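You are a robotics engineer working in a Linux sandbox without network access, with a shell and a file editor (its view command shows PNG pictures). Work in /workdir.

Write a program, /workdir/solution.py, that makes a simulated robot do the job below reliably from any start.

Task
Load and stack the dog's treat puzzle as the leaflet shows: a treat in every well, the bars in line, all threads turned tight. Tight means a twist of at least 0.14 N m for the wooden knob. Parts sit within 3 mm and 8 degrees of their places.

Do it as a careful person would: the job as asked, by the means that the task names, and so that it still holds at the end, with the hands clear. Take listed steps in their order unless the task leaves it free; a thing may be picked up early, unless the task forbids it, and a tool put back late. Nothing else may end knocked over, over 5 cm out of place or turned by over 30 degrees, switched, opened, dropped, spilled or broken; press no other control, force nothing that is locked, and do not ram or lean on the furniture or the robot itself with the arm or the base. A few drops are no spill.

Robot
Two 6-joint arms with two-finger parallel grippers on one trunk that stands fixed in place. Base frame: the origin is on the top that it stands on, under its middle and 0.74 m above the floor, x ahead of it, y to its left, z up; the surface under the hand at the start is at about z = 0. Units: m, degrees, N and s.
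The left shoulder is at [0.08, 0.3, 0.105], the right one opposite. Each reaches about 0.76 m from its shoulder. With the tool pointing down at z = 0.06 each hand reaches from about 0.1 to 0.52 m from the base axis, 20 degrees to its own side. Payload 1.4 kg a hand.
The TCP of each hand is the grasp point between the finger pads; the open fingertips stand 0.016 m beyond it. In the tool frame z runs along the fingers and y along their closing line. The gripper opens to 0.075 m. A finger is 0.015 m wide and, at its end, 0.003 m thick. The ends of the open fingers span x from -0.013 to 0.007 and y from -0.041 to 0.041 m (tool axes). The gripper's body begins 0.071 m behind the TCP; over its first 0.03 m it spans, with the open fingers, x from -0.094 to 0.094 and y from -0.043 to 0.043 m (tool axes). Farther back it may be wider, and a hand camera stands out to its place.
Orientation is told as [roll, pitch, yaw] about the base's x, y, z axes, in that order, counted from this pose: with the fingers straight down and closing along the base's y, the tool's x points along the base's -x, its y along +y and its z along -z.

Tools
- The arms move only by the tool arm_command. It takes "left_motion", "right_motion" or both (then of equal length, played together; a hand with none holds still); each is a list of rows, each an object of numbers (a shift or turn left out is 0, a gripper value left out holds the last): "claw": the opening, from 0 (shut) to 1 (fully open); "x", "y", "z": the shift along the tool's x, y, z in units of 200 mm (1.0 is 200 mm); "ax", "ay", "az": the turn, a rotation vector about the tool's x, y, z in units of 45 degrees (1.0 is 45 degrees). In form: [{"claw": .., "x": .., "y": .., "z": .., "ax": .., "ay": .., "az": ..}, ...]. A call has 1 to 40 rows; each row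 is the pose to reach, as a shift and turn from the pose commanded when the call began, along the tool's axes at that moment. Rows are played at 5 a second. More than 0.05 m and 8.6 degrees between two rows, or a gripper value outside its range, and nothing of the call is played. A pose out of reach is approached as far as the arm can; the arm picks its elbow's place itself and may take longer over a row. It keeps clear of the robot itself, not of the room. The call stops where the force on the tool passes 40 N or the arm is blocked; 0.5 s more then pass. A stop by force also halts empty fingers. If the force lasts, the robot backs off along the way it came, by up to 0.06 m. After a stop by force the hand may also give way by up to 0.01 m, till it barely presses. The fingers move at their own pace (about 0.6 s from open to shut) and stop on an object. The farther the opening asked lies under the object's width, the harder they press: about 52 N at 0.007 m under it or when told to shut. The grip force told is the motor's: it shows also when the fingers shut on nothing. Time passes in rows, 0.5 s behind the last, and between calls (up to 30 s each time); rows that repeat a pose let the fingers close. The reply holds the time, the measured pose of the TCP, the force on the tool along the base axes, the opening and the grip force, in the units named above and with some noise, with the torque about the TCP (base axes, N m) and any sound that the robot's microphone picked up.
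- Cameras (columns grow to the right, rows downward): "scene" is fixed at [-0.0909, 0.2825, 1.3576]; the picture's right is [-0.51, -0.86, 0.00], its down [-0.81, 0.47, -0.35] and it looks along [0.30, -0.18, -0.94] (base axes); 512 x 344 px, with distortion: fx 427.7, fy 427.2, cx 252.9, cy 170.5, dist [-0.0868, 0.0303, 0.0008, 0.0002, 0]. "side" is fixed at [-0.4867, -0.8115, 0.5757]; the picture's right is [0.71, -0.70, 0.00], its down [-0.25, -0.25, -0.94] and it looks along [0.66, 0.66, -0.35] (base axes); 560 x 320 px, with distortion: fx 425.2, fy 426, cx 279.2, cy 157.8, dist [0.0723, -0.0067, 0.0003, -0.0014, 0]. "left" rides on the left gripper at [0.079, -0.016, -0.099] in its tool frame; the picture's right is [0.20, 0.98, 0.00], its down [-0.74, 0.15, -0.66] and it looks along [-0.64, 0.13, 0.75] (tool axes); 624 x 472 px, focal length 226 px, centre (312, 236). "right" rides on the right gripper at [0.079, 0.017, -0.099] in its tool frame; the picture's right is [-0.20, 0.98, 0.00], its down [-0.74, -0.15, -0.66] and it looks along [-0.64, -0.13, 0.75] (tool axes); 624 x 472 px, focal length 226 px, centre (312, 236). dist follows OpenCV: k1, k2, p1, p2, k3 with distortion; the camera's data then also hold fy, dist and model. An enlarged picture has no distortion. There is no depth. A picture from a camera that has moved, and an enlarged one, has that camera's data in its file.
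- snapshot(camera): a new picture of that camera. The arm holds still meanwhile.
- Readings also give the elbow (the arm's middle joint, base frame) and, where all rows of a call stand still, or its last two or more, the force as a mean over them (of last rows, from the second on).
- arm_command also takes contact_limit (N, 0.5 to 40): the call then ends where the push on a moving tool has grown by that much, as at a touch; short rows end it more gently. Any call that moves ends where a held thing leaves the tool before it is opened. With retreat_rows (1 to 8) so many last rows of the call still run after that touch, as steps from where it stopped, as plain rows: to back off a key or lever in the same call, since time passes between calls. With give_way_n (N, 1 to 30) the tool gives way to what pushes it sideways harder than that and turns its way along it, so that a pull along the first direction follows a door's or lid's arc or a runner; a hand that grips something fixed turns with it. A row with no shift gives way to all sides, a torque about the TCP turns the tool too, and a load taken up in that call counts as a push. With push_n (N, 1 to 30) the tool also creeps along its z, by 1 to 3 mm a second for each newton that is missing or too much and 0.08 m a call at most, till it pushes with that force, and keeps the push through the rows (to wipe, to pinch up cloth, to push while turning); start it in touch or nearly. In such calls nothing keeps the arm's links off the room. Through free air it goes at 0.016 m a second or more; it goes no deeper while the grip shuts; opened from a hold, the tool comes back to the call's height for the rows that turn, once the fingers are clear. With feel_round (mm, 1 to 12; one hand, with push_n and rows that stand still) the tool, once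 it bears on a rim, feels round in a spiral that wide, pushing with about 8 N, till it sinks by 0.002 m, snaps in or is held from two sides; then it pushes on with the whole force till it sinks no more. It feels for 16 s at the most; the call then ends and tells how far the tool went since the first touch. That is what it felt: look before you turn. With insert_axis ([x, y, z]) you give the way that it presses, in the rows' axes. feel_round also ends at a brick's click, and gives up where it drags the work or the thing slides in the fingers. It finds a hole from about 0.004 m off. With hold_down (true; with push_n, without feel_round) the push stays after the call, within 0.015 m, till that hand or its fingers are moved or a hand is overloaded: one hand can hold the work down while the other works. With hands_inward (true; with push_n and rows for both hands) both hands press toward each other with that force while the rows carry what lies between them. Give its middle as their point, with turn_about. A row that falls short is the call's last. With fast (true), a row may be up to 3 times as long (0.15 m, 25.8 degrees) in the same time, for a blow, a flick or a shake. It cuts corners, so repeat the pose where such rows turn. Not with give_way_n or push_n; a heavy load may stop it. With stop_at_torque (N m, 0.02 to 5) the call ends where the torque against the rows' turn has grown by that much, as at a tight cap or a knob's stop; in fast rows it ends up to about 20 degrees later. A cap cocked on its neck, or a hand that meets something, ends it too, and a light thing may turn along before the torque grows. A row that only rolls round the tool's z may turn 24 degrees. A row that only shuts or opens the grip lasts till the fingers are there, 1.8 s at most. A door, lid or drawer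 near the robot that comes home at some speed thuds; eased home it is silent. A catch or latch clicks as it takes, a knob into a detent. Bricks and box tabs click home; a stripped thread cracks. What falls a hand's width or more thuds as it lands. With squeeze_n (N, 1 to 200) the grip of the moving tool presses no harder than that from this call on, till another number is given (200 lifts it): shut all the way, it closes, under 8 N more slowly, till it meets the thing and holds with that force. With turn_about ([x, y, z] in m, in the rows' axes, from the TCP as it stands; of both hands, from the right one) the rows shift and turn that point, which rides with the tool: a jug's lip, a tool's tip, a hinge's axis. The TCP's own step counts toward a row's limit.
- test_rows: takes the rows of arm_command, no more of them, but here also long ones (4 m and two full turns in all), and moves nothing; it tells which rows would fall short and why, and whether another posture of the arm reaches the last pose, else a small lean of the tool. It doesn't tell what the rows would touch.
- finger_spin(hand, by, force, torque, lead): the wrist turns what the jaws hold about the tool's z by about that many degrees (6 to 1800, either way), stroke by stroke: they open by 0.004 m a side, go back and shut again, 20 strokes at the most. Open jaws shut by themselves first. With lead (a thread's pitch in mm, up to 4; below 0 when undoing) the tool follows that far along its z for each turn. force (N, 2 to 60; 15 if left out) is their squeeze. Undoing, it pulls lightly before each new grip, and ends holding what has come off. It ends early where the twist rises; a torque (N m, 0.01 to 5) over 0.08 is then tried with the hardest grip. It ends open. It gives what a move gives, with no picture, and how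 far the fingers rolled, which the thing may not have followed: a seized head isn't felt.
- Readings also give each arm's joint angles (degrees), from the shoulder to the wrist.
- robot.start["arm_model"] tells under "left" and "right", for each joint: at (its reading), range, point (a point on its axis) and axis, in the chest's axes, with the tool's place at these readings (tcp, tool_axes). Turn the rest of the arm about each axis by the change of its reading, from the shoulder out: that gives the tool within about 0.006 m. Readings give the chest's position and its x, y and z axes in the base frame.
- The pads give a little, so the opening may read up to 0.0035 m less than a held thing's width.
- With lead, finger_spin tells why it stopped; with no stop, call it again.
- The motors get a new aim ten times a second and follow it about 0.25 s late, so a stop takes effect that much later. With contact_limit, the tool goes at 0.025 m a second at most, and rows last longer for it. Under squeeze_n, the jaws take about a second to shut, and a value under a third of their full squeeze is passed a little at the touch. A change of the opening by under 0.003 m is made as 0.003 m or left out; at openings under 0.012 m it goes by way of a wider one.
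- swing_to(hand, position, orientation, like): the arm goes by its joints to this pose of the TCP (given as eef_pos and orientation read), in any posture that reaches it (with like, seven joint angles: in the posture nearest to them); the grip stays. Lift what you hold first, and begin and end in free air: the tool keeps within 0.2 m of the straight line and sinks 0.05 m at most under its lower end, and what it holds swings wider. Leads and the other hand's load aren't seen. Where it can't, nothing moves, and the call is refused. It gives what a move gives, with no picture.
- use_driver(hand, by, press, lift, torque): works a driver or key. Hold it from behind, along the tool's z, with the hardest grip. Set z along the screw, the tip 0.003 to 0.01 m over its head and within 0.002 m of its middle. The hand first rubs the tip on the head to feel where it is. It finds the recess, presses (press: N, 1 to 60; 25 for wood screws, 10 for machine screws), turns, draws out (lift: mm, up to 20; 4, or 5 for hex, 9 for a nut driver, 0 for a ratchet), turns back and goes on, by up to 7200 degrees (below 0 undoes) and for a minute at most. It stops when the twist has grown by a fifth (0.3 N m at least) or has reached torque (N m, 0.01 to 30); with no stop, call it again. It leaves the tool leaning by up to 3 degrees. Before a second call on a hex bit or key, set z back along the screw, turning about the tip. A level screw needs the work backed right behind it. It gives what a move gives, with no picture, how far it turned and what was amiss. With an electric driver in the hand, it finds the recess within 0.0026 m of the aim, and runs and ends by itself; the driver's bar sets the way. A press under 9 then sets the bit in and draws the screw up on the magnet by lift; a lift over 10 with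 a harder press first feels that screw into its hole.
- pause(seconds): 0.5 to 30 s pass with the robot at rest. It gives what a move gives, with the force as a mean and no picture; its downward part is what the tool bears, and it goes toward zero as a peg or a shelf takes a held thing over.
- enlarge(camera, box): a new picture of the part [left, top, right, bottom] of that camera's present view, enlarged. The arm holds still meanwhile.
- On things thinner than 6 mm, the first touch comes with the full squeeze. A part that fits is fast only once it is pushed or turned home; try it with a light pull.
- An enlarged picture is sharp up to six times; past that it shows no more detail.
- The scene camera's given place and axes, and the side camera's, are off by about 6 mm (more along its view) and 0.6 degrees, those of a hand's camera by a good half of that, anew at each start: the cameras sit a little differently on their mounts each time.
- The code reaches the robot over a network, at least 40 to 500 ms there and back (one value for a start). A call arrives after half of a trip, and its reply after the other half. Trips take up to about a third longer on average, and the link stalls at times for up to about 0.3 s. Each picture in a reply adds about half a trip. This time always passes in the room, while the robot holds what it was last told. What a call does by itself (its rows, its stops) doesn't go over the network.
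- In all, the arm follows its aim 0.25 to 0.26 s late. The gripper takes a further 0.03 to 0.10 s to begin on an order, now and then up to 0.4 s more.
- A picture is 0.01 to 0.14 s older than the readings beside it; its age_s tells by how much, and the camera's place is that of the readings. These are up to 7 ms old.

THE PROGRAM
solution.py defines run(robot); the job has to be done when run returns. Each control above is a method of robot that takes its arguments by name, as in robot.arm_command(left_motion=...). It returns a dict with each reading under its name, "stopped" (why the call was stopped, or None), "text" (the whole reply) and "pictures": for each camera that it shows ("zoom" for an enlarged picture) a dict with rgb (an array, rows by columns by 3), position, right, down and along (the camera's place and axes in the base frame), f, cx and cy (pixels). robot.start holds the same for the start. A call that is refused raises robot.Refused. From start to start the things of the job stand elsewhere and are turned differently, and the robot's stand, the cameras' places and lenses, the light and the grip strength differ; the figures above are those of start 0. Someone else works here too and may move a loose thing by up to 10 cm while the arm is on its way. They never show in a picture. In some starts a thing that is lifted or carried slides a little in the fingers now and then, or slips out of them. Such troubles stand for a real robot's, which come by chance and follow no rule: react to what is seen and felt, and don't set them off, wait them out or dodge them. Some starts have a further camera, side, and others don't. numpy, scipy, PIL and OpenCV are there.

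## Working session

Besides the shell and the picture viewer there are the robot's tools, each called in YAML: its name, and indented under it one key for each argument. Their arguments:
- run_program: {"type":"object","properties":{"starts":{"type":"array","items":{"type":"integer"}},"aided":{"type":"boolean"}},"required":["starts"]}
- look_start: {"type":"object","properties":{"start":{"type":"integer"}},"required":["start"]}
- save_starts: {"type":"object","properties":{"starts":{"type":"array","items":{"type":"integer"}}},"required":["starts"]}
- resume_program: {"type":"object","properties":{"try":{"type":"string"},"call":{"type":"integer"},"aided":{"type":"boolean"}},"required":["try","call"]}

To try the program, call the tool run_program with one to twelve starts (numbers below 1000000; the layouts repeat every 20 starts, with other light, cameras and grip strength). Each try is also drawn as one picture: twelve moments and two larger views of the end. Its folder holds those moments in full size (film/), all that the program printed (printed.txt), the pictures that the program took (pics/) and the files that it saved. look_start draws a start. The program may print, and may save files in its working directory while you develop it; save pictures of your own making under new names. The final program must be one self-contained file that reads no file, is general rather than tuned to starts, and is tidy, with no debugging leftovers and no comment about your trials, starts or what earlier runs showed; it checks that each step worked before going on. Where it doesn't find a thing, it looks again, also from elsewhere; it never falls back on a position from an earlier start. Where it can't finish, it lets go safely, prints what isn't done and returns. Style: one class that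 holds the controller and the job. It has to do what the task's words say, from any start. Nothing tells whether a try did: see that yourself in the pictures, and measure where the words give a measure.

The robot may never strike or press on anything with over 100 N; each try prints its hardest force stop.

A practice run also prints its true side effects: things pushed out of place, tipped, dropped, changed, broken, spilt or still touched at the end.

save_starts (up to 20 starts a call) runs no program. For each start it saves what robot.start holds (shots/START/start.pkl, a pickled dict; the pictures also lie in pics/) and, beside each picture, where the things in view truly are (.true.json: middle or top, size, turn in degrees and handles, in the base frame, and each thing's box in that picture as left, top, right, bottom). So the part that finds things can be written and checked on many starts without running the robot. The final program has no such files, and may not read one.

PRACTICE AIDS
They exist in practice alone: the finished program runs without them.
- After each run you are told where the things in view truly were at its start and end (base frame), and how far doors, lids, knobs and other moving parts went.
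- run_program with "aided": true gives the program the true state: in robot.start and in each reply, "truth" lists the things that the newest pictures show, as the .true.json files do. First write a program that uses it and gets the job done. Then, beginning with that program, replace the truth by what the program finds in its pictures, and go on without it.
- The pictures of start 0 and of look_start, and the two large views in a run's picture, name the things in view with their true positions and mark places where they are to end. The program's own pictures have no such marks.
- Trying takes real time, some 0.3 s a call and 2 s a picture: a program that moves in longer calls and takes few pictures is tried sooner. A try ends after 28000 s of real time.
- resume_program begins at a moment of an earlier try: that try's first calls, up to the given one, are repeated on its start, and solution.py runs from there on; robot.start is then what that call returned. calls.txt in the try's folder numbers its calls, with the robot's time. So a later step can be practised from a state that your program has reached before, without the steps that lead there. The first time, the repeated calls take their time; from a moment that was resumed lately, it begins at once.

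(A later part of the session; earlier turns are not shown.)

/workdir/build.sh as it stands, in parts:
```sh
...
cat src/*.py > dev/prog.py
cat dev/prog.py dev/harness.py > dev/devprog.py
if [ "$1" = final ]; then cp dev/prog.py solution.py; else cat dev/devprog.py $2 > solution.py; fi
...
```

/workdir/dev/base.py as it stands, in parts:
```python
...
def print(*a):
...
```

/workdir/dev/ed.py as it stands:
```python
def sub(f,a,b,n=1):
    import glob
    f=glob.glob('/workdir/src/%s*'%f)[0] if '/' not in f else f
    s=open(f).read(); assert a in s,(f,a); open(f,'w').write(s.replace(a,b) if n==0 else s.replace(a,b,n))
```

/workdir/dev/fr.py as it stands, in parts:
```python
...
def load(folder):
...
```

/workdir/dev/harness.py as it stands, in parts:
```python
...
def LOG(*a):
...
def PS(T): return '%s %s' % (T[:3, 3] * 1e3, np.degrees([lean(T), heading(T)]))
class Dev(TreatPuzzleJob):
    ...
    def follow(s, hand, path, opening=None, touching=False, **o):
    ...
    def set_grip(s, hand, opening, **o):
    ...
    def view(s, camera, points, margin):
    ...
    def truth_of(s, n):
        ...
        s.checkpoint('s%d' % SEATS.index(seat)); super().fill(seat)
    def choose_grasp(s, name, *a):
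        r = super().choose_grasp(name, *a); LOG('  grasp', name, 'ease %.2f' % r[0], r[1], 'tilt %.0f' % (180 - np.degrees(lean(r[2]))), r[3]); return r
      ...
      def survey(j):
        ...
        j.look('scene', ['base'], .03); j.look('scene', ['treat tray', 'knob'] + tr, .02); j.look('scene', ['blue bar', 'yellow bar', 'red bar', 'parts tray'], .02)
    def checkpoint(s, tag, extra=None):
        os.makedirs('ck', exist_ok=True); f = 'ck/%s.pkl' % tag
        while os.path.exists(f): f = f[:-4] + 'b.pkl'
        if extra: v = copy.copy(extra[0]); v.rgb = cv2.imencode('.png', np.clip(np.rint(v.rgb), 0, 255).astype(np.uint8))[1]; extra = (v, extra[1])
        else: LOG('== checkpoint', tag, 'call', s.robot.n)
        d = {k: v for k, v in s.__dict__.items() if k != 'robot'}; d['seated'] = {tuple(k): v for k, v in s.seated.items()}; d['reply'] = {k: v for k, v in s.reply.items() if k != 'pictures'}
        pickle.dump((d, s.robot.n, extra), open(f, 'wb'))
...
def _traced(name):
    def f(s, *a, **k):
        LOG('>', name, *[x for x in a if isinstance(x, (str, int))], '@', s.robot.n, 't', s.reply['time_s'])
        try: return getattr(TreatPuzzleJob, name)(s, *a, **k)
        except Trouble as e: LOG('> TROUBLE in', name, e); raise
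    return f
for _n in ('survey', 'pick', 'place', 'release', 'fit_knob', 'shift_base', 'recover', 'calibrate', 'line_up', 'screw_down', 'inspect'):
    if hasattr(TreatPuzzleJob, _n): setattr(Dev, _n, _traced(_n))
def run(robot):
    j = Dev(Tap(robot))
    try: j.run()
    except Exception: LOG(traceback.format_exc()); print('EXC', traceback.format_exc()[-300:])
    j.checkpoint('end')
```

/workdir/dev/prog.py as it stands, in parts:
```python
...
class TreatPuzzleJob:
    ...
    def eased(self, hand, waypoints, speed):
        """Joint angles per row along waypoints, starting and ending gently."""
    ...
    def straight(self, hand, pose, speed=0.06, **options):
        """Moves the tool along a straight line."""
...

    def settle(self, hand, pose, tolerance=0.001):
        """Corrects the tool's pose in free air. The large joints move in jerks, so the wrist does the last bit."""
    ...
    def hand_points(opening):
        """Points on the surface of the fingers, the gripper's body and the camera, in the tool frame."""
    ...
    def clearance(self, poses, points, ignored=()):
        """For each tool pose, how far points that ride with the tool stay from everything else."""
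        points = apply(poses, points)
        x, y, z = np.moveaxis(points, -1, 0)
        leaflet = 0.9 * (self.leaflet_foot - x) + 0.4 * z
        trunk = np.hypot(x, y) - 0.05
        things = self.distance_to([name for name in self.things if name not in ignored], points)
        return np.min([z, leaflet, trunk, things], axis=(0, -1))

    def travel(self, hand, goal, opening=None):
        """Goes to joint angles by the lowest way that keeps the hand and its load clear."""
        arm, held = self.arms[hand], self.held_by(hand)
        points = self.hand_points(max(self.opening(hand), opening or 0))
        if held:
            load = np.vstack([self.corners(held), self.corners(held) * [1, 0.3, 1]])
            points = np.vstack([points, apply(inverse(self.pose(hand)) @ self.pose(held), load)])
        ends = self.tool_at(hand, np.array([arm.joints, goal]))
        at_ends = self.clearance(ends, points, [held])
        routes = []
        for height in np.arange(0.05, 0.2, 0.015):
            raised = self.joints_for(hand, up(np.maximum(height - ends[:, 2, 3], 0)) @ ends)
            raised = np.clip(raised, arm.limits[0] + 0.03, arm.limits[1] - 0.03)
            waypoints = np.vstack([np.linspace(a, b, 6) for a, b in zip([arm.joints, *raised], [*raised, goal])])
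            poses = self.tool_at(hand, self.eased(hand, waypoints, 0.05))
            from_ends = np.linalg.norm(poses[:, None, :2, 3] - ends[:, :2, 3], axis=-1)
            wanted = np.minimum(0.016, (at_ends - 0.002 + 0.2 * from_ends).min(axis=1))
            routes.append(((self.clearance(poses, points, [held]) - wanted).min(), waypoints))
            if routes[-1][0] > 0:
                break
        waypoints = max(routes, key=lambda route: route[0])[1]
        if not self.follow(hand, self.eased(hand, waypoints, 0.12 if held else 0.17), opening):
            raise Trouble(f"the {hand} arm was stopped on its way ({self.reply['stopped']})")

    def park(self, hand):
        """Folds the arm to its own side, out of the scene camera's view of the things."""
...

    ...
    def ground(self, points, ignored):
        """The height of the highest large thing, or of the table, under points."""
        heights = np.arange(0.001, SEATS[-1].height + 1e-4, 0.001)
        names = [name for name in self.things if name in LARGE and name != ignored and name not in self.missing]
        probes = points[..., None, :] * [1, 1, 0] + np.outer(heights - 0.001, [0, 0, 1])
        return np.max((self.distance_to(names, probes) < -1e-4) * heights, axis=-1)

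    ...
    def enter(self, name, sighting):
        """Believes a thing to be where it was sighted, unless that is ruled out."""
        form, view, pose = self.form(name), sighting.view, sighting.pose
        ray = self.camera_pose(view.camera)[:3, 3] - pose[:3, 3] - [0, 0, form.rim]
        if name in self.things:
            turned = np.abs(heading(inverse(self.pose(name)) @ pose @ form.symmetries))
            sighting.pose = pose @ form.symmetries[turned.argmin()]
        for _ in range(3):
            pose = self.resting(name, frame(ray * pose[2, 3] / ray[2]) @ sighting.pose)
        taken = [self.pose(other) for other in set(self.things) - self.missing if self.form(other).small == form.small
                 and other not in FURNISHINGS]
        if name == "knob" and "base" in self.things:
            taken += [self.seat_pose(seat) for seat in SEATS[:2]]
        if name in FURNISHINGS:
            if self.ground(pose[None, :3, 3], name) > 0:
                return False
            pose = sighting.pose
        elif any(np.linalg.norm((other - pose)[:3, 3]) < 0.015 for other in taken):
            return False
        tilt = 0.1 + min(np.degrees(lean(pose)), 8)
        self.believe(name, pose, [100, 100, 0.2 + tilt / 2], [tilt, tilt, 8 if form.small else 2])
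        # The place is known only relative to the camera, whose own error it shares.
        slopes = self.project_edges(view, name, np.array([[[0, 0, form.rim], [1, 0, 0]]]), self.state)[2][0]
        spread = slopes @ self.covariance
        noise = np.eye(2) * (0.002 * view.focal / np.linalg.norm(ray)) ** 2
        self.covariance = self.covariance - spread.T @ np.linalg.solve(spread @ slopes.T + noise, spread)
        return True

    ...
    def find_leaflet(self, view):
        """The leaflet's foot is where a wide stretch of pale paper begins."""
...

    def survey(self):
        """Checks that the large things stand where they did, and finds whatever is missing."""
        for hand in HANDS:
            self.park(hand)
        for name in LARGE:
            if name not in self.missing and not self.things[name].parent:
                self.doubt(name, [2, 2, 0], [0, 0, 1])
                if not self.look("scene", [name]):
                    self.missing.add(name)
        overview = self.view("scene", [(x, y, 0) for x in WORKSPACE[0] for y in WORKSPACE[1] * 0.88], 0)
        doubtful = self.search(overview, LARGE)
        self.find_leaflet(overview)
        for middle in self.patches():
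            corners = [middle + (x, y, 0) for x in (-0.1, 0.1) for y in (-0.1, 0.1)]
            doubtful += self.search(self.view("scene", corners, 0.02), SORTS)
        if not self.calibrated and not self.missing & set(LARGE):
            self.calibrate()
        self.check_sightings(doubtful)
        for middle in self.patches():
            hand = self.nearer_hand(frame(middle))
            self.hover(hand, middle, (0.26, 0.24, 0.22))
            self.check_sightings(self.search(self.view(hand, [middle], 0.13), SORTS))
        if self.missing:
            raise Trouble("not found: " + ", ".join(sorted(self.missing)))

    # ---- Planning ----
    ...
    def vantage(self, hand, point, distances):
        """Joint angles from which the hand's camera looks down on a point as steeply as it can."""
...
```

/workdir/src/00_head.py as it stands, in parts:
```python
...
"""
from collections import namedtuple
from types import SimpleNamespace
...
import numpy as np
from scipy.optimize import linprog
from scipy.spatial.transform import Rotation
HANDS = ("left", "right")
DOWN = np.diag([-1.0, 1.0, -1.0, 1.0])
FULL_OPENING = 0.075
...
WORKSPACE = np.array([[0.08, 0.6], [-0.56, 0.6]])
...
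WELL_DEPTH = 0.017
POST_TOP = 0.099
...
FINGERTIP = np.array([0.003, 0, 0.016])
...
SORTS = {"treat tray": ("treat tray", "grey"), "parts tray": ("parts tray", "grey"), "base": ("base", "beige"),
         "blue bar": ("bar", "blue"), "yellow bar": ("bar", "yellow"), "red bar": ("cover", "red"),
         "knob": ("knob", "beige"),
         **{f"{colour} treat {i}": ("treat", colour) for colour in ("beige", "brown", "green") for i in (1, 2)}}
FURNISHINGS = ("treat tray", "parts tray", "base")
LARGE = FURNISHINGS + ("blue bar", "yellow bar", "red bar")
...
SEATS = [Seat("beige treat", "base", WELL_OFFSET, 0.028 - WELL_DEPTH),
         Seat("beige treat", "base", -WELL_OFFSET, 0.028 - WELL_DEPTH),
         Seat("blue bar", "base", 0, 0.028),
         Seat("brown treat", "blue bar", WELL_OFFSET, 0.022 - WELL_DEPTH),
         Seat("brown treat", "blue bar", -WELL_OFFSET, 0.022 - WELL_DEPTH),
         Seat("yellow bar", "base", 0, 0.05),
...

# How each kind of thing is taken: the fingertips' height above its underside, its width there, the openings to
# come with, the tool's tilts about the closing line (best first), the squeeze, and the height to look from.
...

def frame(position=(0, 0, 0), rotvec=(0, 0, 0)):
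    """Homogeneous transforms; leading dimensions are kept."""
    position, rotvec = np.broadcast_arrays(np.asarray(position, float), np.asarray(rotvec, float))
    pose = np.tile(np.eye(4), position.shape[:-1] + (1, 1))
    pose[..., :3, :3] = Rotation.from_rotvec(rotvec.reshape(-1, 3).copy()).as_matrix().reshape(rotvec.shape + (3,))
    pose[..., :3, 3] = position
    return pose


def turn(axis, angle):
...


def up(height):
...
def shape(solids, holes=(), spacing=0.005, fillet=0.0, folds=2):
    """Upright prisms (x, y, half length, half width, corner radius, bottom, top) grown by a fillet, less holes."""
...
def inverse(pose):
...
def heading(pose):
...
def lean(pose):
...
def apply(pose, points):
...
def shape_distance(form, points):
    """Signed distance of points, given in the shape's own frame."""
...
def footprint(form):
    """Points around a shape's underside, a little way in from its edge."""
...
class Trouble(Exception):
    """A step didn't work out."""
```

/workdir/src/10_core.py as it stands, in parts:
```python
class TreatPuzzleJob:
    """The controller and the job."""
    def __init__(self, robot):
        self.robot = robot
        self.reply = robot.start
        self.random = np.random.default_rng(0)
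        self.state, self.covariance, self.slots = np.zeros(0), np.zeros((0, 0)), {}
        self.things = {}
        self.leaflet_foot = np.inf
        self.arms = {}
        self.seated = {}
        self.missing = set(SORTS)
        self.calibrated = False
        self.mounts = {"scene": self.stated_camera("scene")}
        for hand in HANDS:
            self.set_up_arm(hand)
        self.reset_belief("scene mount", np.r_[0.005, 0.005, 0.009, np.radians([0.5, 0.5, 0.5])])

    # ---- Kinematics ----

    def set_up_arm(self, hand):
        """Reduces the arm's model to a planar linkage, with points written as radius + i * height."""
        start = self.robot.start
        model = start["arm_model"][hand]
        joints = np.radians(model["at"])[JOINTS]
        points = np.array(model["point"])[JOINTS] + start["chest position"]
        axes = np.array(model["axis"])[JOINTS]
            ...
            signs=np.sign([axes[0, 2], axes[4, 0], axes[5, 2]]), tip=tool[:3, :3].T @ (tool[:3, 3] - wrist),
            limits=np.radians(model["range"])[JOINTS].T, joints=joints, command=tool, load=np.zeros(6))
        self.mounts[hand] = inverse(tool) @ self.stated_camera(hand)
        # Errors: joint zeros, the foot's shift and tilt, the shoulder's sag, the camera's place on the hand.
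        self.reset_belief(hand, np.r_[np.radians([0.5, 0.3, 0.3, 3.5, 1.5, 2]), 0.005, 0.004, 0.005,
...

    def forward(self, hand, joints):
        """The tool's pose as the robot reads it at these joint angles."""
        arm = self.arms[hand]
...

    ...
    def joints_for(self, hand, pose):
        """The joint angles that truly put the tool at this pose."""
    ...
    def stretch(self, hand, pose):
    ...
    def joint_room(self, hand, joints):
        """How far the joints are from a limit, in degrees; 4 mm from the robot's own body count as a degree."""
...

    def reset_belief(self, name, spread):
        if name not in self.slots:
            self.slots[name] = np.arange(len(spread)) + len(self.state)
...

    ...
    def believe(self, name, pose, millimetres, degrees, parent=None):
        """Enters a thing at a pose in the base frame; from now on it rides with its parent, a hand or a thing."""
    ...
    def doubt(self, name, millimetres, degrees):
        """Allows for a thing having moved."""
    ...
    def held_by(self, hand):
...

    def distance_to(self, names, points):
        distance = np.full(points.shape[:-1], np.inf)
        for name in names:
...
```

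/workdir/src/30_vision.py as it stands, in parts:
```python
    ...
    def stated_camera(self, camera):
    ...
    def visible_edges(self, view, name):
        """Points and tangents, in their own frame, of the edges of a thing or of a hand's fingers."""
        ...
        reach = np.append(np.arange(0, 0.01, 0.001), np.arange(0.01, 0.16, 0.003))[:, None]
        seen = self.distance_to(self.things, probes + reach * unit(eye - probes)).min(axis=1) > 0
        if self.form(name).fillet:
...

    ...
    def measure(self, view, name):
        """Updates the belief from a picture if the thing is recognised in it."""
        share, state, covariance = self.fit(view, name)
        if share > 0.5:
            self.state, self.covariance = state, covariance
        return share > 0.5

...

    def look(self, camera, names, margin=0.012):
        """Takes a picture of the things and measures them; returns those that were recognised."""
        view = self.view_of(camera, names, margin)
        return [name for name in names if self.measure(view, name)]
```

```bash
cd /workdir && export OMP_NUM_THREADS=1 OPENBLAS_NUM_THREADS=1; cat > src/50_plan.py <<'E'
    # ---- Planning ----

    def seat_pose(self, seat):
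        return self.pose(seat.support) @ frame([seat.along, 0, seat.height])

    def misfit(self, name, goal):
        """How far a thing is from a pose: sideways, in height, and in degrees of turn."""
        offset = inverse(goal) @ self.pose(name)
        turned = np.abs(heading(offset @ self.form(name).symmetries)).min()
        return np.linalg.norm(offset[:2, 3]), offset[2, 3], np.degrees(turned)

    def in_seat(self, name, seat):
        sideways, height, _ = self.misfit(name, self.seat_pose(seat))
        return sideways < 0.007 and height < (0.011 if name == "knob" else 0.003) and lean(self.pose(name)) < 0.15

    @staticmethod
    def drop_of(seat):
        """From how high above its seat a part is lowered."""
        return WELL_DEPTH + 0.01 if seat.along else POST_TOP + 0.006 - seat.height

    def nearer_hand(self, pose):
        return min(HANDS, key=lambda hand: self.stretch(hand, pose))

    def reach(self, hand, poses, rise):
        """Rates tool poses and the way down to them: below 0 they can't be taken, at 1 they leave room to spare."""
        room = np.min([self.joint_room(hand, self.joints_for(hand, up(h) @ poses)) for h in (0, rise)], axis=0)
        return np.minimum(np.minimum((room - 1.5) / 5, (0.58 - self.stretch(hand, poses)) / 0.15), 1)

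    def space(self, poses, opening, rise, name):
        """Rates in the same way the room that the open hand has beside the thing that it goes for."""
        way = up(np.linspace(0, rise, 5)) @ poses[..., None, :, :]
        return np.minimum((self.clearance(way, self.hand_points(opening), [name]).min(axis=-1) - 0.0005) / 0.003, 1)

    def holds(self, name, pose, drop=None):
        """Rates every way to take a thing at a pose or, given a drop, to set it down there."""
        kind, holds = SORTS[name][0], []
        rise = drop or HOVER[kind]
        for grip in GRIPS[kind]:
            grasps = (self.form(name).symmetries @ turn("z", np.radians(grip.turn)) @ frame([grip.shift, 0, grip.tip])
                      @ turn("y", -np.radians(grip.tilts))[:, None] @ DOWN @ frame(-FINGERTIP))
            openings = np.add(grip.width, (0.005,) if drop else grip.plays)
            spaces = np.array([self.space(pose @ grasps, opening, rise, name) - 15 * (openings[0] - opening)
                               for opening in openings])
            for hand in HANDS:
                eases = np.minimum(spaces, self.reach(hand, pose @ grasps, rise))
                eases -= 0.02 * np.abs(self.joints_for(hand, pose @ grasps)[..., 5])
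                for i, tilt in enumerate(grip.tilts):
                    opening, side = np.unravel_index(eases[:, i].argmax(), eases[:, i].shape)
                    key = (name, hand, grip, tilt)
                    holds.append(Hold(eases[opening, i, side] - 0.02 * i - 0.2 * self.attempts[key],
                                      key, hand, grasps[i, side], openings[opening]))
        return holds

    def choose_hold(self, name, seat):
        """The best way to get a part to its seat: a rating, the hold to take it with, and perhaps one to change to."""
        settings = self.holds(name, self.seat_pose(seat), self.drop_of(seat))
        second = max(settings, key=lambda hold: hold.ease)
        plans = []
        for hold, setting in zip(self.holds(name, self.pose(name)), settings):
            plans.append((min(hold.ease, setting.ease) + 0.05 * (hold.ease + setting.ease), hold, None))
            plans.append((min(hold.ease, second.ease, 0.45) - 0.25 + 0.05 * (hold.ease + second.ease), hold, second))
        return max(plans, key=lambda plan: plan[0])

    def free_spot(self, name, holds):
        """A pose on the table or in a tray, clear of everything, that suits each of the holds."""
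        form, cell = self.form(name), 0.005
        grid = np.stack(np.meshgrid(*(np.arange(*span, cell) for span in WORKSPACE), [0.009], indexing="ij"), -1)[:, :, 0]
        free = self.distance_to(self.present([name]), grid) > 0.003
        room = cell * distance_transform_edt(np.pad(free & (grid[..., 0] < self.leaflet_foot), 1))[1:-1, 1:-1]
        places = grid[::4, ::4][(room[::4, ::4] > 0.04) & (np.abs(grid[::4, ::4, 1]) < 0.35)]
        places[:, 2] = self.ground(places, name)
        turns = turn("z", np.radians(np.arange(0, 360 / len(form.symmetries), 20)))
        poses = (frame(places)[:, None] @ turns).reshape(-1, 4, 4)
        cells = np.rint((apply(poses, footprint(form))[..., :2] - WORKSPACE[:, 0]) / cell).astype(int)
        room = room[tuple(np.clip(cells, 0, np.array(room.shape) - 1).T)].min(axis=0)
        ratings = np.minimum((room - 0.015) / 0.025, 1)
        for hold in holds:
            tools = poses[:, None] @ form.symmetries @ hold.grasp
            eases = np.minimum(self.reach(hold.hand, tools, 0.04), ratings[:, None])
            likely = eases >= 0.6 * eases.max()
            eases[likely] = np.minimum(eases[likely], self.clearance(
                up(0.01) @ tools[likely], self.hand_points(hold.opening)[::3], [name]) / 0.012)
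            ratings = eases.max(axis=1)
        return poses[np.argmax(ratings - 0.5 * np.linalg.norm(poses[:, :3, 3] - self.pose(name)[:3, 3], axis=1))]

E
sed -n '/def vantage/,$p' dev/src_v1/50_plan.py >> src/50_plan.py
cat > src/60_actions.py <<'E'
    # ---- Handling things ----

    def use(self, hand):
        """Gets the other arm out of the way."""
        self.park(HANDS[hand == "left"])

    def hover(self, hand, point, distances):
        self.use(hand)
        self.travel(hand, self.vantage(hand, point, distances), FULL_OPENING)

    def look_from_above(self, hand, names, margin=0.012):
        """Takes the hand's camera over the first of the things; returns those that it recognises."""
        self.hover(hand, self.pose(names[0])[:3, 3], FAR_VIEW if names[0] in LARGE else NEAR_VIEW)
        return self.look(hand, names, margin)

    def lose(self, name):
        self.missing.add(name)
        raise Trouble(f"the {name} isn't where it should be")

    def move(self, hand, pose, speed=0.06):
        if not self.straight(hand, pose, speed):
            raise Trouble(f"the {hand} arm was stopped ({self.reply['stopped']})")

    def gripping(self, hand):
        """Whether the fingers are closed on the thing that they should hold."""
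        return self.opening(hand) > GRIPS[SORTS[self.held_by(hand)][0]][0].width * 0.55

    def check_grip(self, hand):
        if not self.gripping(hand):
            raise Trouble(f"the {self.held_by(hand)} isn't in the fingers")

    def approach(self, name, hold):
        """Brings the open hand over a thing and measures it there; tells whether the hold still suits."""
        hand, height = hold.hand, HOVER[SORTS[name][0]]
        self.use(hand)
        expected = self.pose(name) @ hold.grasp
        space = self.space(expected, hold.opening, height, name)
        self.travel(hand, self.joints_for(hand, up(height) @ expected), hold.opening)
        self.doubt(name, [2, 2, 0], [0, 0, 3])
        beside = apply(up(0.03) @ self.pose(name), footprint(self.form(name)))
        trays = [tray for tray in self.present() if "tray" in tray and self.distance_to([tray], beside).min() < 0.027]
        if name not in self.look(hand, [name], 0.02, also=trays) and not self.look_from_above(hand, [name], 0.02):
            self.lose(name)
        target = self.pose(name) @ hold.grasp
        offset = inverse(self.pose(hand)) @ up(height) @ target
        return (np.linalg.norm(offset[:3, 3]) < 0.01 and abs(heading(offset)) < 0.2
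                and self.space(target, hold.opening, height, name) > space - 0.2)

    def take(self, name, hold):
        """Lowers the open hand around a thing and grips it."""
        hand, kind = hold.hand, SORTS[name][0]
        target = self.pose(name) @ hold.grasp
        above = up(HOVER[kind] - 0.01) @ target
        if np.linalg.norm((self.pose(hand) - above)[:3, 3]) > 0.025 or self.opening(hand) > hold.opening + 0.004:
            self.travel(hand, self.joints_for(hand, up(0.01) @ above), hold.opening)
        self.move(hand, above)
        self.settle(hand, above, 0.0015)
        self.move(hand, target, 0.035)
        self.settle(hand, target, 0.0012)
        offset = self.pose(hand)[:3, 3] - target[:3, 3]
        if np.linalg.norm(offset) > 0.004:
            raise Trouble(f"the fingers don't get down around the {name}")
        closing = self.pose(hand)[:3, 1]
        self.arms[hand].source = self.pose(name)
        self.believe(name, frame(closing * (offset @ closing)) @ self.pose(name), [1, 0.4, 0.7], [2, 2, 1.5], hand)
        self.set_grip(hand, 0, squeeze_n=SQUEEZE[kind])
        self.check_grip(hand)

    def pick(self, name, seat):
        """Takes a part up for its seat; returns the hold and the one to change to, if any."""
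        for _ in range(3):
            rating, hold, second = self.choose_hold(name, seat)
            if rating < -1.5:
                raise Trouble(f"no hold suits the {name}")
            self.attempts[hold.key] += 0.5
            if self.approach(name, hold):
                break
        self.attempts[hold.key] += 0.5
        self.take(name, hold)
        self.move(hold.hand, up(0.025) @ self.pose(hold.hand))
        self.check_grip(hold.hand)
        return hold, second

    def carrying(self, hand, goal):
        """The tool's pose that puts the held thing at a goal."""
        return goal @ inverse(self.pose(self.held_by(hand))) @ self.pose(hand)

    def easiest_side(self, hand, goal, drop):
        """The symmetry by which the held thing is best turned at a goal."""
        name = self.held_by(hand)
        sides = self.form(name).symmetries
        tools = self.carrying(hand, goal @ sides)
        eases = np.minimum(self.reach(hand, tools, drop), self.space(tools, self.opening(hand), drop, name) + 0.3)
        return sides[np.argmax(eases - 0.02 * np.abs(self.joints_for(hand, tools)[:, 5]))]

    def land(self, hand, goal, support, drop):
        """Eases the held thing down the last bit, lets go of it and draws the hand up."""
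        name = self.held_by(hand)
        self.straight(hand, self.carrying(hand, up(-0.0025) @ goal), 0.012, touching=True)
        self.check_grip(hand)
        offset = inverse(goal) @ self.pose(name)
        down = offset[2, 3] < 0.004
        if down:
            self.set_grip(hand, self.opening(hand) + (0.006 if "treat" in name else 0.016))
            resting = goal @ frame(offset[:3, 3] * [1, 1, 0], [0, 0, heading(offset)])
            self.believe(name, resting, [1, 1, 0.3], [0.3, 0.3, 3], support)
            self.arms[hand].load[:] = 0
            self.attempts.clear()
        self.move(hand, up(drop) @ self.pose(hand))
        if not down:
            raise Trouble(f"the {name} doesn't go down into its place")

    def put_down(self, hand, goal):
        """Sets the held thing down in the open."""
        if self.misfit(self.held_by(hand), goal)[0] > 0.008:
            self.travel(hand, self.joints_for(hand, self.carrying(hand, up(0.025) @ goal)))
            self.settle(hand, self.carrying(hand, up(0.023) @ goal), 0.0015)
        self.straight(hand, self.carrying(hand, up(0.003) @ goal), 0.03, touching=True)
        self.land(hand, goal, None, 0.03)

    def place(self, hand, seat):
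        """Carries the held part over its seat, measures both there, and lowers it."""
        name, drop = self.held_by(hand), self.drop_of(seat)
        side = self.easiest_side(hand, self.seat_pose(seat), drop)

        def target(height):
            return self.carrying(hand, up(height) @ self.seat_pose(seat) @ side)

        # From a little to its side, the camera sees past the post and past the part itself.
        aside = frame([0, np.sign(self.mounts[hand][1, 3]) * (self.opening(hand) + 0.003), 0])
        self.travel(hand, self.joints_for(hand, target(drop + 0.004) @ aside))
        self.check_grip(hand)
        self.doubt(name, [1, 0.1, 1], [0.5, 2, 0.5])
        if not self.look(hand, [name]):
            self.doubt(name, [5, 0.3, 3], [1, 10, 1])
            if not self.look(hand, [name], 0.02):
                raise Trouble(f"the {name} has shifted in the fingers")
        self.doubt("base", [0.5, 0.5, 0], [0, 0, 0.3])
        stack = [other for other in self.seated.values() if other in LARGE]
        if not self.look(hand, ["base"] + stack[-1:]):
            raise Trouble("the puzzle isn't where it was")
        self.move(hand, target(drop))
        self.settle(hand, target(drop - 0.001))
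        if seat.along:
            self.move(hand, target(0.004), 0.035)
            self.settle(hand, target(0.003))
        elif name in LARGE:
            self.straight(hand, target(drop - 0.016), 0.02, touching=True)
            if self.misfit(name, self.seat_pose(seat))[1] < drop - 0.01:
                self.straight(hand, target(0.004), 0.03, touching=True)
            if self.misfit(name, self.seat_pose(seat))[1] > 0.01:
                self.move(hand, target(drop + 0.004), 0.03)
                raise Trouble(f"the {name} catches on the post")
        self.land(hand, up(THREAD_LENGTH * (name == "knob")) @ self.seat_pose(seat) @ side, seat.support, drop)

    def true_up(self, hand, name, seat):
        """Looks at a part in its seat, and sets it straight while it is off."""
        for corrections_left in (2, 1, 0):
            names = [name, seat.support]
            if name not in self.look_from_above(hand, names):
                self.doubt(name, [2.5, 2.5, 0], [0, 0, 15])
                if name not in self.look(hand, names):
                    self.lose(name)
            if not self.in_seat(name, seat):
                raise Trouble(f"the {name} isn't in its place")
            sideways, _, turned = self.misfit(name, self.seat_pose(seat))
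            off = sideways > 0.0023 or turned > 6 if seat.along else turned > 3.5 and name != "knob"
            if not off or not corrections_left:
                return
            hold = max(self.holds(name, self.pose(name), self.drop_of(seat)), key=lambda hold: hold.ease)
            hand, hold = hold.hand, hold._replace(opening=hold.opening + (0.003 if seat.along else 0.011))
            self.approach(name, hold)
            self.take(name, hold)
            goals = self.seat_pose(seat) @ self.form(name).symmetries
            goal = goals[np.abs(heading(inverse(goals) @ self.pose(name))).argmin()]
            if seat.along:
                self.move(hand, self.carrying(hand, up(0.003) @ goal), 0.02)
                self.settle(hand, self.carrying(hand, up(0.003) @ goal), 0.0007)
            self.land(hand, goal, seat.support, 0.03)

    def knob_hold(self):
        """The hand and the most nearly upright tool pose with which the wrist can spin the knob."""
        centre, options = self.seat_pose(SEATS[-1])[:3, 3] + [0, 0, 0.026], []
        for hand in HANDS:
            offset = centre - self.arms[hand].foot
            tilts = np.arange(-20, 21.0)
            poses = frame(centre, [0, 0, np.arctan2(offset[1], offset[0])]) @ turn("y", -np.radians(tilts)) @ DOWN
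            joints = self.joints_for(hand, poses[:, None] @ turn("z", np.linspace(-1, 1, 9) * HALF_STROKE))
            ratings = np.minimum(self.joint_room(hand, joints).min(axis=1) - 1.5, 0) * 5 - np.abs(tilts)
            options.append((ratings.max() - self.stretch(hand, poses[0]), hand, poses[ratings.argmax()]))
        return max(options, key=lambda option: option[0])[1:]

    def roll(self, hand, pose, first, last, **options):
        """Rolls the tool about its own axis; a rising angle turns the knob clockwise."""
        waypoints = self.joints_for(hand, pose @ turn("z", np.linspace(first, last, 20)))
        return self.follow(hand, self.eased(hand, waypoints, 0.1), **options)

    def twist(self, hand):
        """The torque against the tool's roll."""
        return -np.dot(self.reply[hand + "_torque"], self.forward(hand, self.arms[hand].joints)[:3, 2])

    def tighten(self, hand, pose):
        """Turns the knob in small steps with a firm grip; returns the twist that it took, less the wrist's friction."""
        self.roll(hand, pose, -0.6, -0.5)
        idle, twist = max(self.twist(hand), 0), 0
        self.set_grip(hand, 0, squeeze_n=SQUEEZE["knob"])
        for angle in -0.5 + np.radians(np.arange(3, 55, 3)):
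            self.follow(hand, self.joints_for(hand, pose @ turn("z", [angle] * 3)), touching=True)
            twist = max(twist, self.twist(hand) - idle)
            if twist > FINAL_TWIST:
                break
        self.set_grip(hand, 0.05)
        return twist

    def screw_down(self):
        """Spins the knob down stroke by stroke and turns it tight."""
        hand, pose = self.knob_hold()

        def roll_to(angle):
            if not self.roll(hand, pose, heading(inverse(pose) @ self.pose(hand)), angle):
                raise Trouble(f"the {hand} hand was stopped at the knob")

        self.doubt("base", [1, 1, 0], [0, 0, 1])
        if "red bar" not in self.look_from_above(hand, ["red bar", "base", "knob"]):
            raise Trouble("the puzzle isn't where it was")
        hand, pose = self.knob_hold()
        arm = self.arms[hand]
        above = np.clip(self.joints_for(hand, up(0.04) @ pose), arm.limits[0] + 0.03, arm.limits[1] - 0.03)
        self.use(hand)
        self.travel(hand, above, 0.055)
        self.follow(hand, self.eased(hand, np.array([above, self.joints_for(hand, pose)]), 0.04))
        self.settle(hand, pose)
        twist = 0
        for _ in range(20):
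            roll_to(-HALF_STROKE)
            self.set_grip(hand, 0, squeeze_n=12)
            if self.opening(hand) < 0.028:
                break
            free = self.roll(hand, up(-0.003) @ pose, -HALF_STROKE, HALF_STROKE, touching=True, stop_at_torque=0.15)
            self.set_grip(hand, 0.05)
            if not free:
                roll_to(-0.6)
                twist = self.tighten(hand, pose)
                if twist > LEAST_TWIST:
                    break
        self.set_grip(hand, 0.055)
        roll_to(0)
        self.follow(hand, self.eased(hand, np.array([arm.joints, above]), 0.04))
        self.believe("knob", up(THREAD_LENGTH / 2) @ self.seat_pose(SEATS[-1]), [0.3, 0.3, 4], [0.5, 0.5, 1], "base")
        if "knob" not in self.look_from_above(hand, ["knob", "red bar"]):
            del self.seated[SEATS[-1]]
            self.lose("knob")
        if twist < LEAST_TWIST or self.misfit("knob", self.seat_pose(SEATS[-1]))[1] > THREAD_LENGTH / 2:
            raise Trouble("the knob doesn't screw down")
        self.tight = True

E
cat > src/70_job.py <<'E'
    # ---- The job ----

    def calibrate(self):
        """Finds where each hand and its camera truly are, from the fingers and from things seen in the survey."""
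        for hand, names in (("left", ["blue bar", "yellow bar", "red bar"]), ("right", ["treat tray"])):
            found = self.look_from_above(hand, ["base"], 0.05)
            self.measure(self.view(hand, apply(self.pose(hand), self.visible_edges(None, hand)[:, 0]), 0.01), hand)
            if not found or not self.look_from_above(hand, names, 0.03):
                self.forget_all()
                raise Trouble(f"the {hand} hand's camera doesn't see what the scene camera saw")
        self.calibrated = True

    def fill(self, seat):
        """Gets a fitting part into a seat."""
        names = [name for name in self.present(self.seated.values()) if name.startswith(seat.part)]
        if not names or "base" in self.missing:
            raise Trouble(f"the {'base' if names else seat.part} can't be found")
        name = next((name for name in names if self.in_seat(name, seat)), None)
        hand = self.nearer_hand(self.seat_pose(seat))
        if name is None:
            name = max(names, key=lambda name: self.choose_hold(name, seat)[0])
            hold, second = self.pick(name, seat)
            for _ in range(2):
                if second:
                    spot = self.free_spot(name, [hold, second])
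                    self.put_down(hold.hand, spot @ self.easiest_side(hold.hand, spot, 0.03))
                    hold, second = self.pick(name, seat)
            hand = hold.hand
            self.place(hand, seat)
        else:
            self.believe(name, self.pose(name), [1, 1, 0.3], [0.3, 0.3, 3], seat.support)
        self.true_up(hand, name, seat)
        self.seated[seat] = name
        for lower, bar in self.seated.items():
            if bar == seat.support and self.misfit(bar, self.seat_pose(lower))[2] > 4.5:
                self.true_up(hand, bar, lower)

    def let_go(self):
        """Puts back what a hand still holds, and notes what has slipped out."""
        for hand, arm in self.arms.items():
            name = self.held_by(hand)
            if name and self.gripping(hand):
                self.put_down(hand, arm.source)
            elif name:
                self.believe(name, self.pose(name), [1, 1, 1], [1, 1, 1])
                self.missing.add(name)
                self.set_grip(hand, self.opening(hand) + 0.01)
            if self.clearance(self.pose(hand), self.hand_points(self.opening(hand))) < 0.012:
                self.straight(hand, up(0.03) @ self.pose(hand))

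    def work(self):
        self.let_go()
        self.survey()
        if not self.calibrated:
            raise Trouble("not found: " + ", ".join(sorted(self.missing)))
        for seat in SEATS:
            if seat not in self.seated:
                self.fill(seat)
        self.screw_down()

    def run(self):
        setbacks = Counter()
        while not self.tight and setbacks[len(self.seated)] < 6:
            try:
                self.work()
            except (Trouble, self.robot.Refused) as trouble:
                print(f"Setback: {trouble}")
                setbacks[len(self.seated)] += 1
        with suppress(Trouble, self.robot.Refused):
            self.let_go()
        for hand in HANDS:
            with suppress(Trouble, self.robot.Refused):
                self.park(hand)
        undone = [f"placing a {seat.part}" for seat in SEATS if seat not in self.seated]
        print("The puzzle is loaded and tight." if self.tight else f"Not done: {', '.join(undone + ['tightening'])}.")
E
python3 - <<'E'
import sys; sys.path.insert(0,'dev')
from ed import sub
s=open('src/00_head.py').read(); a=s.index('# How each kind of thing is taken'); b=s.index('def frame(')
open('src/00_head.py','w').write(s[:a]+'''# Ways to take each kind of part: the tool's turn, the fingertips' shift and height, the part's width there, how much
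# wider the fingers may come, and the tool's tilts about the closing line (best first).
Grip = namedtuple("Grip", "turn shift tip width plays tilts")
GRIPS = {"treat": [Grip(0, 0, 0.005, 0.017, (0.015, 0.009), (20, 15, 25, 10, 30, 35, 0, -12)),
                   Grip(90, 0, 0.0045, 0.034, (0.013, 0.008), (20, 10, 30, 0, -12)),
                   Grip(90, 0.003, 0.0045, 0.034, (0.012, 0.008), (20, 10, 30, 0))],
         "bar": [Grip(0, 0, 0.005, 0.056, (0.016,), (10, 0, 20, 30, -12))],
         "cover": [Grip(0, 0, 0.004, 0.056, (0.016,), (10, 0, 20, 30, -12))],
         "knob": [Grip(0, -0.003, 0.007, 0.035, (0.02, 0.011), (0, 10, 20, 30))]}
HOVER = {"treat": 0.03, "bar": 0.035, "cover": 0.035, "knob": 0.04}
SQUEEZE = {"treat": 20, "bar": 200, "cover": 200, "knob": 30}
Hold = namedtuple("Hold", "ease key hand grasp opening")
NEAR_VIEW = (0.17, 0.19, 0.21)
FAR_VIEW = (0.26, 0.24, 0.22)

THREAD_LENGTH = 0.008
HALF_STROKE = np.radians(100)
LEAST_TWIST = 0.2
FINAL_TWIST = 0.28


'''+s[b:])
sub('00','from collections import namedtuple','from collections import Counter, namedtuple\nfrom contextlib import suppress')
sub('00','from scipy.optimize','from scipy.ndimage import distance_transform_edt\nfrom scipy.optimize')
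s=open('src/10_core.py').read(); a=s.index('        self.state, self.covariance, self.slots ='); b=s.index('    # ---- Kinematics')
s=s[:a]+'''        self.arms, self.mounts = {}, {"scene": self.stated_camera("scene")}
        for hand in HANDS:
            self.set_up_arm(hand)
        self.seated, self.tight = {}, False
        self.attempts = Counter()
        self.forget_all()

'''+s[b:]
a=s.index("        # Errors: joint zeros"); b=s.index("\n    def forward"); errs=s[a:b]; s=s[:a]+s[b:]
s=s.replace("    def reset_belief(",'''    def forget_all(self):
        self.state, self.covariance, self.slots = np.zeros(0), np.zeros((0, 0)), {}
        self.things, self.missing = {}, set(SORTS)
        self.leaflet_foot, self.calibrated = np.inf, False
        self.reset_belief("scene mount", np.r_[0.005, 0.005, 0.009, np.radians([0.5, 0.5, 0.5])])
        for hand in HANDS:
'''+''.join('    '+l+'\n' for l in errs.splitlines())+"\n    def reset_belief(")
a=s.index("    def distance_to(")
s=s[:a]+'''    def present(self, ignored=()):
        return [name for name in self.things if name not in self.missing and name not in ignored]

    def distance_to(self, names, points):
        """The signed distance of points from the nearest of the things, up to 4 cm."""
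        distance = np.full(points.shape[:-1], 0.04)
        for name in names:
            form, pose = self.form(name), self.pose(name)
            near = np.sum((points - pose[:3, 3]) ** 2, axis=-1) < (np.hypot(*form.solids[0][2:4]) + 0.06) ** 2
            distance[near] = np.minimum(distance[near], shape_distance(form, apply(inverse(pose), points[near])))
        return distance

'''
s=s.replace("command=tool, load=np.zeros(6))","command=tool, load=np.zeros(6), source=None)")
open('src/10_core.py','w').write(s)
sub('20','[name for name in self.things if name not in ignored]','self.present(ignored)')
sub('20','np.arange(0.05, 0.2, 0.015)','np.arange(0.14 if "base" in self.missing else 0.05, 0.2, 0.015)')
sub('30','self.distance_to(self.things, probes','self.distance_to({name, *self.present()}, probes')
sub('30','''        if share > 0.5:
            self.state, self.covariance = state, covariance
        return share > 0.5''','''        recognised = share > (0.5 if name in LARGE + HANDS else 0.6)
        if recognised:
            self.state, self.covariance = state, covariance
        return recognised''')
sub('30','def look(self, camera, names, margin=0.012):','def look(self, camera, names, margin=0.012, also=()):')
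sub('30','for name in names if self.measure','for name in [*names, *also] if self.measure')
sub('40','[name for name in self.things if name in LARGE and name != ignored and name not in self.missing]','[name for name in self.present([ignored]) if name in LARGE]')
sub('40','''for other in set(self.things) - self.missing if self.form(other).small == form.small
                 and other not in FURNISHINGS]''','''for other in self.present(FURNISHINGS) if self.form(other).small == form.small]''')
sub('40','(0.26, 0.24, 0.22)','FAR_VIEW')
sub('40','''        if self.missing:
            raise Trouble("not found: " + ", ".join(sorted(self.missing)))
''','')
sub('40','''            self.calibrate()
''','''            self.calibrate()
            self.find_leaflet(overview)
''')
h='dev/harness.py'
s=open(h).read(); a=s.index("    def choose_grasp"); b=s.index("    def checkpoint")
s=s[:a]+'''    def choose_hold(s, name, *a):
        t = time.time(); r = super().choose_hold(name, *a); LOG('  plan', name, '%.2f' % r[0], *['%s ease %.2f turn %d/%g tilt %d op %.3f' % (h.hand, h.ease, h.key[2].turn, h.key[2].shift, h.key[3], h.opening) for h in r[1:] if h], '%.1fs' % (time.time() - t)); return r
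    def enter(s, name, g):
        r = super().enter(name, g); LOG('  enter', name, g.view.camera, '%.2f' % g.score, r and PS(s.pose(name)) + s.truth_of(name)); return r
    def true_up(s, hand, name, seat):
        super().true_up(hand, name, seat); LOG('= seated', name, np.array(s.misfit(name, s.seat_pose(seat))) * [1e3, 1e3, 1], '@', s.robot.n)
    def tighten(s, *a):
        r = super().tighten(*a); LOG('= twist %.2f' % r, 'tilt %.0f' % (180 - np.degrees(lean(a[1]))), a[0]); return r
    def screw_down(s):
        s.checkpoint('screw'); super().screw_down(); LOG('= knob', np.array(s.misfit('knob', s.seat_pose(SEATS[-1])))[:2] * 1e3)
    def work(s):
        s.checkpoint('w')
        try: super().work()
        except Exception as e: LOG('= TROUBLE', e, '@', s.robot.n, [f.name for f in traceback.extract_tb(e.__traceback__) if f.name != 'f'][3:]); raise
'''+s[b:]
s=s.replace("        try: return getattr(TreatPuzzleJob, name)(s, *a, **k)\n        except Trouble as e: LOG('> TROUBLE in', name, e); raise","        return getattr(TreatPuzzleJob, name)(s, *a, **k)")
s=s.replace("'release', 'fit_knob', 'shift_base', 'recover', 'calibrate', 'line_up', 'screw_down', 'inspect'","'take', 'land', 'put_down', 'let_go', 'calibrate', 'free_spot', 'approach'")
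s=s.replace("v = copy.copy(extra[0]);","v = copy.copy(extra[0]); v.logs = None;").replace("d['reply'] =","d['attempts'] = Counter(); d['reply'] =")
s=s.replace("    j.checkpoint('end')","    j.checkpoint('end')\n    if robot.start.get('truth'): j.robot.snapshot(camera='scene')")
open(h,'w').write(s)
E
./build.sh dev; cat > dev/p1.py <<'E'
import sys; sys.path.insert(0,'dev')
from fr import *
import json
def world(L,pitch=0):
    st=pickle.load(open(f'shots/{L}/start.pkl','rb')); j=TreatPuzzleJob(SimpleNamespace(start=st)); seen={}
    for f in __import__('glob').glob(f'shots/{L}/pics/*.true.json'):
        for t in json.load(open(f))['things']: seen[(t['name'],tuple(t['centre']))]=t
    T=list(seen.values())
    for n in SORTS:
        c=[t for t in T if all(w in t['name'].split() for w in n.split() if not w.isdigit())]
        k=int(n[-1])-1 if n[-1].isdigit() else 0
        if len(c)<=k: continue
        t=c[k]; j.believe(n,frame(t['centre'][:2]+[t['foot_top_z'][0]],[0,0,np.radians(t['yaw']+90*('tray' in n))]),[1,1,1],[1,1,1]); j.missing.discard(n)
    j.leaflet_foot=[t for t in T if t['name']=='leaflet'][0]['centre'][0]-.1
    for h in HANDS: j.state[j.slots[h][3]]=np.radians(pitch)
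    return j
if __name__=='__main__':
  for L in range(int(sys.argv[1]),20,2):
    j=world(L); out='%2d'%L; t=time.time()
    for seat in SEATS:
        names=[n for n in j.present(j.seated.values()) if n.startswith(seat.part)]
        if not names: out+=' ?'; j.believe(seat.part,j.seat_pose(seat),[1]*3,[1]*3) if seat.part in SORTS else 0; continue
        (r,h,s),n=max(((j.choose_hold(n,seat),n) for n in names),key=lambda p:p[0][0])
        out+=' %.1f%s%d%s'%(r,h.hand[0],h.key[3],'E' if h.key[2].turn else '')
        if s:
            P=j.free_spot(n,[h,s]); j.believe(n,P,[1]*3,[1]*3); r2,h2,s2=j.choose_hold(n,seat); out+='(%.1f>%.1f%s%s)'%(h.ease,r2,h2.hand[0],'!' if s2 else '')
        j.believe(n,j.seat_pose(seat),[1]*3,[1]*3,seat.support); j.seated[seat]=n
    h,P=j.knob_hold(); print(out,'knob',h[0],round(180-np.degrees(lean(P))),'%.0fs'%(time.time()-t),flush=True)
E
(python3 dev/p1.py 0 & python3 dev/p1.py 1; wait) | sort -n
```

```text
 0 0.3r20(1.0>0.9l) 0.8r20 1.0l-12 0.3r20(1.0>0.9l) 0.8r20 1.0l-12 0.5l20 0.3r10E(1.0>0.9l) 0.9l-12 0.3r30 knob l 3 3s
 1 0.9r15 0.9r15 1.0l20 0.9r15 0.9r15 1.0l20 0.4r15 0.3r-12(0.6>0.9l) 1.0l10 1.1r0 knob r 0 3s
 2 0.9r15 0.9r15 1.1l10 0.9r15 0.9r15 1.1l10 0.9r15 0.9r15 1.1l0 1.1r10 knob l 0 2s
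 3 0.9r15 0.8r20 1.1l10 0.9r15 0.3r10E(1.0>0.9l) 1.1l10 0.9r15 0.3r10E(1.0>0.9l) 1.0l10 1.1r10 knob l 0 2s
 4 0.9r15 0.5r25 1.1l10 0.9r15 0.3r20(1.0>0.9l) 1.1l10 0.3r10E(1.0>0.9l) 0.3r-12E(0.9>0.9l) 1.1l0 0.8r20 knob l 0 3s
 5 0.7r20 0.3r10E(1.0>0.9l) 1.1l10 0.5r25 0.3r0E(0.5>0.9l) 1.1l10 0.7l20 0.3r0E(0.8>0.9l) 1.1l0 0.8r20 knob l 0 3s
 6 0.9r15 0.3r10E(0.9>0.9l) 1.1l10 0.9r15 0.9r15 1.1l10 0.9r15 0.3r10E(0.9>0.9l) 1.0l10 1.1r10 knob l 0 2s
 7 0.4r25 0.9r15 1.1l10 0.7l20 0.9r15 1.1l10 0.7l20 0.8r20 1.1l10 0.9r20 knob l 0 2s
 8 0.9r15 0.3r0E(0.8>0.9l) 1.1l10 0.9r15 0.3r10E(1.0>0.9l) 1.1l10 0.9r15 0.3r-12(0.6>0.9l) 0.6l-12 1.1r10 knob l 0 3s
 9 0.9r15 0.7l20 1.1l10 0.9r15 0.7l20 1.1l10 0.9r15 0.3r10E(0.9>0.9l) 1.1l0 0.9r20 knob l 0 2s
10 0.9r15 0.3r0E(0.9>0.9l) 1.1l10 0.9r15 0.3r20(1.0>0.9l) 1.1l10 0.9r15 0.3r20(1.0>0.9l) 1.1l10 0.7r20 knob l 0 2s
11 0.5r25 0.8r15 1.1l10 0.3r20(1.0>0.9l) 0.8r15 1.1l10 0.3l25 0.3r-12(0.8>0.9l) 1.0l10 0.8r20 knob l 0 2s
12 0.9r15 0.9r15 0.9l-12 0.9r15 0.9r15 0.9l-12 0.9r15 0.9r15 0.9l-12 1.1r0 knob r 0 2s
13 0.9r15 0.5r20 0.8l30 0.9r15 0.5r20 0.8l30 0.9r15 0.4r25 0.8l-12 0.9r20 knob r 9 2s
14 0.9r15 -0.2r20 1.1l10 0.9r15 0.9r15 1.1l10 0.9r15 0.9r15 1.0l10 1.1r10 knob r 1 2s
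15 0.4l20 0.9r15 1.1l10 0.7l20 0.9r15 1.1l10 0.5l20 0.3r0E(0.9>0.9r) 1.1l0 0.8r20 knob l 0 2s
16 0.8r20 0.9r15 1.1l10 0.8r20 0.9r15 1.1l10 0.8r20 0.9r15 0.6l-12 1.1r10 knob l 0 2s
17 0.9r15 0.9r15 1.1l10 0.9r15 0.7r20 1.1l10 0.9r15 0.3r10 1.0l10 1.1r0 knob r 0 2s
18 0.9r15 0.8r20 1.1l10 0.9r15 0.8r20 1.1l10 0.9r15 0.8r20 1.0l10 1.0r20 knob l 0 2s
19 0.9r15 0.9r15 1.1l10 0.9r15 0.9r15 1.1l10 0.9r15 0.3r10E(1.0>0.9r) 1.0l10 1.1r10 knob r 0 2s
```

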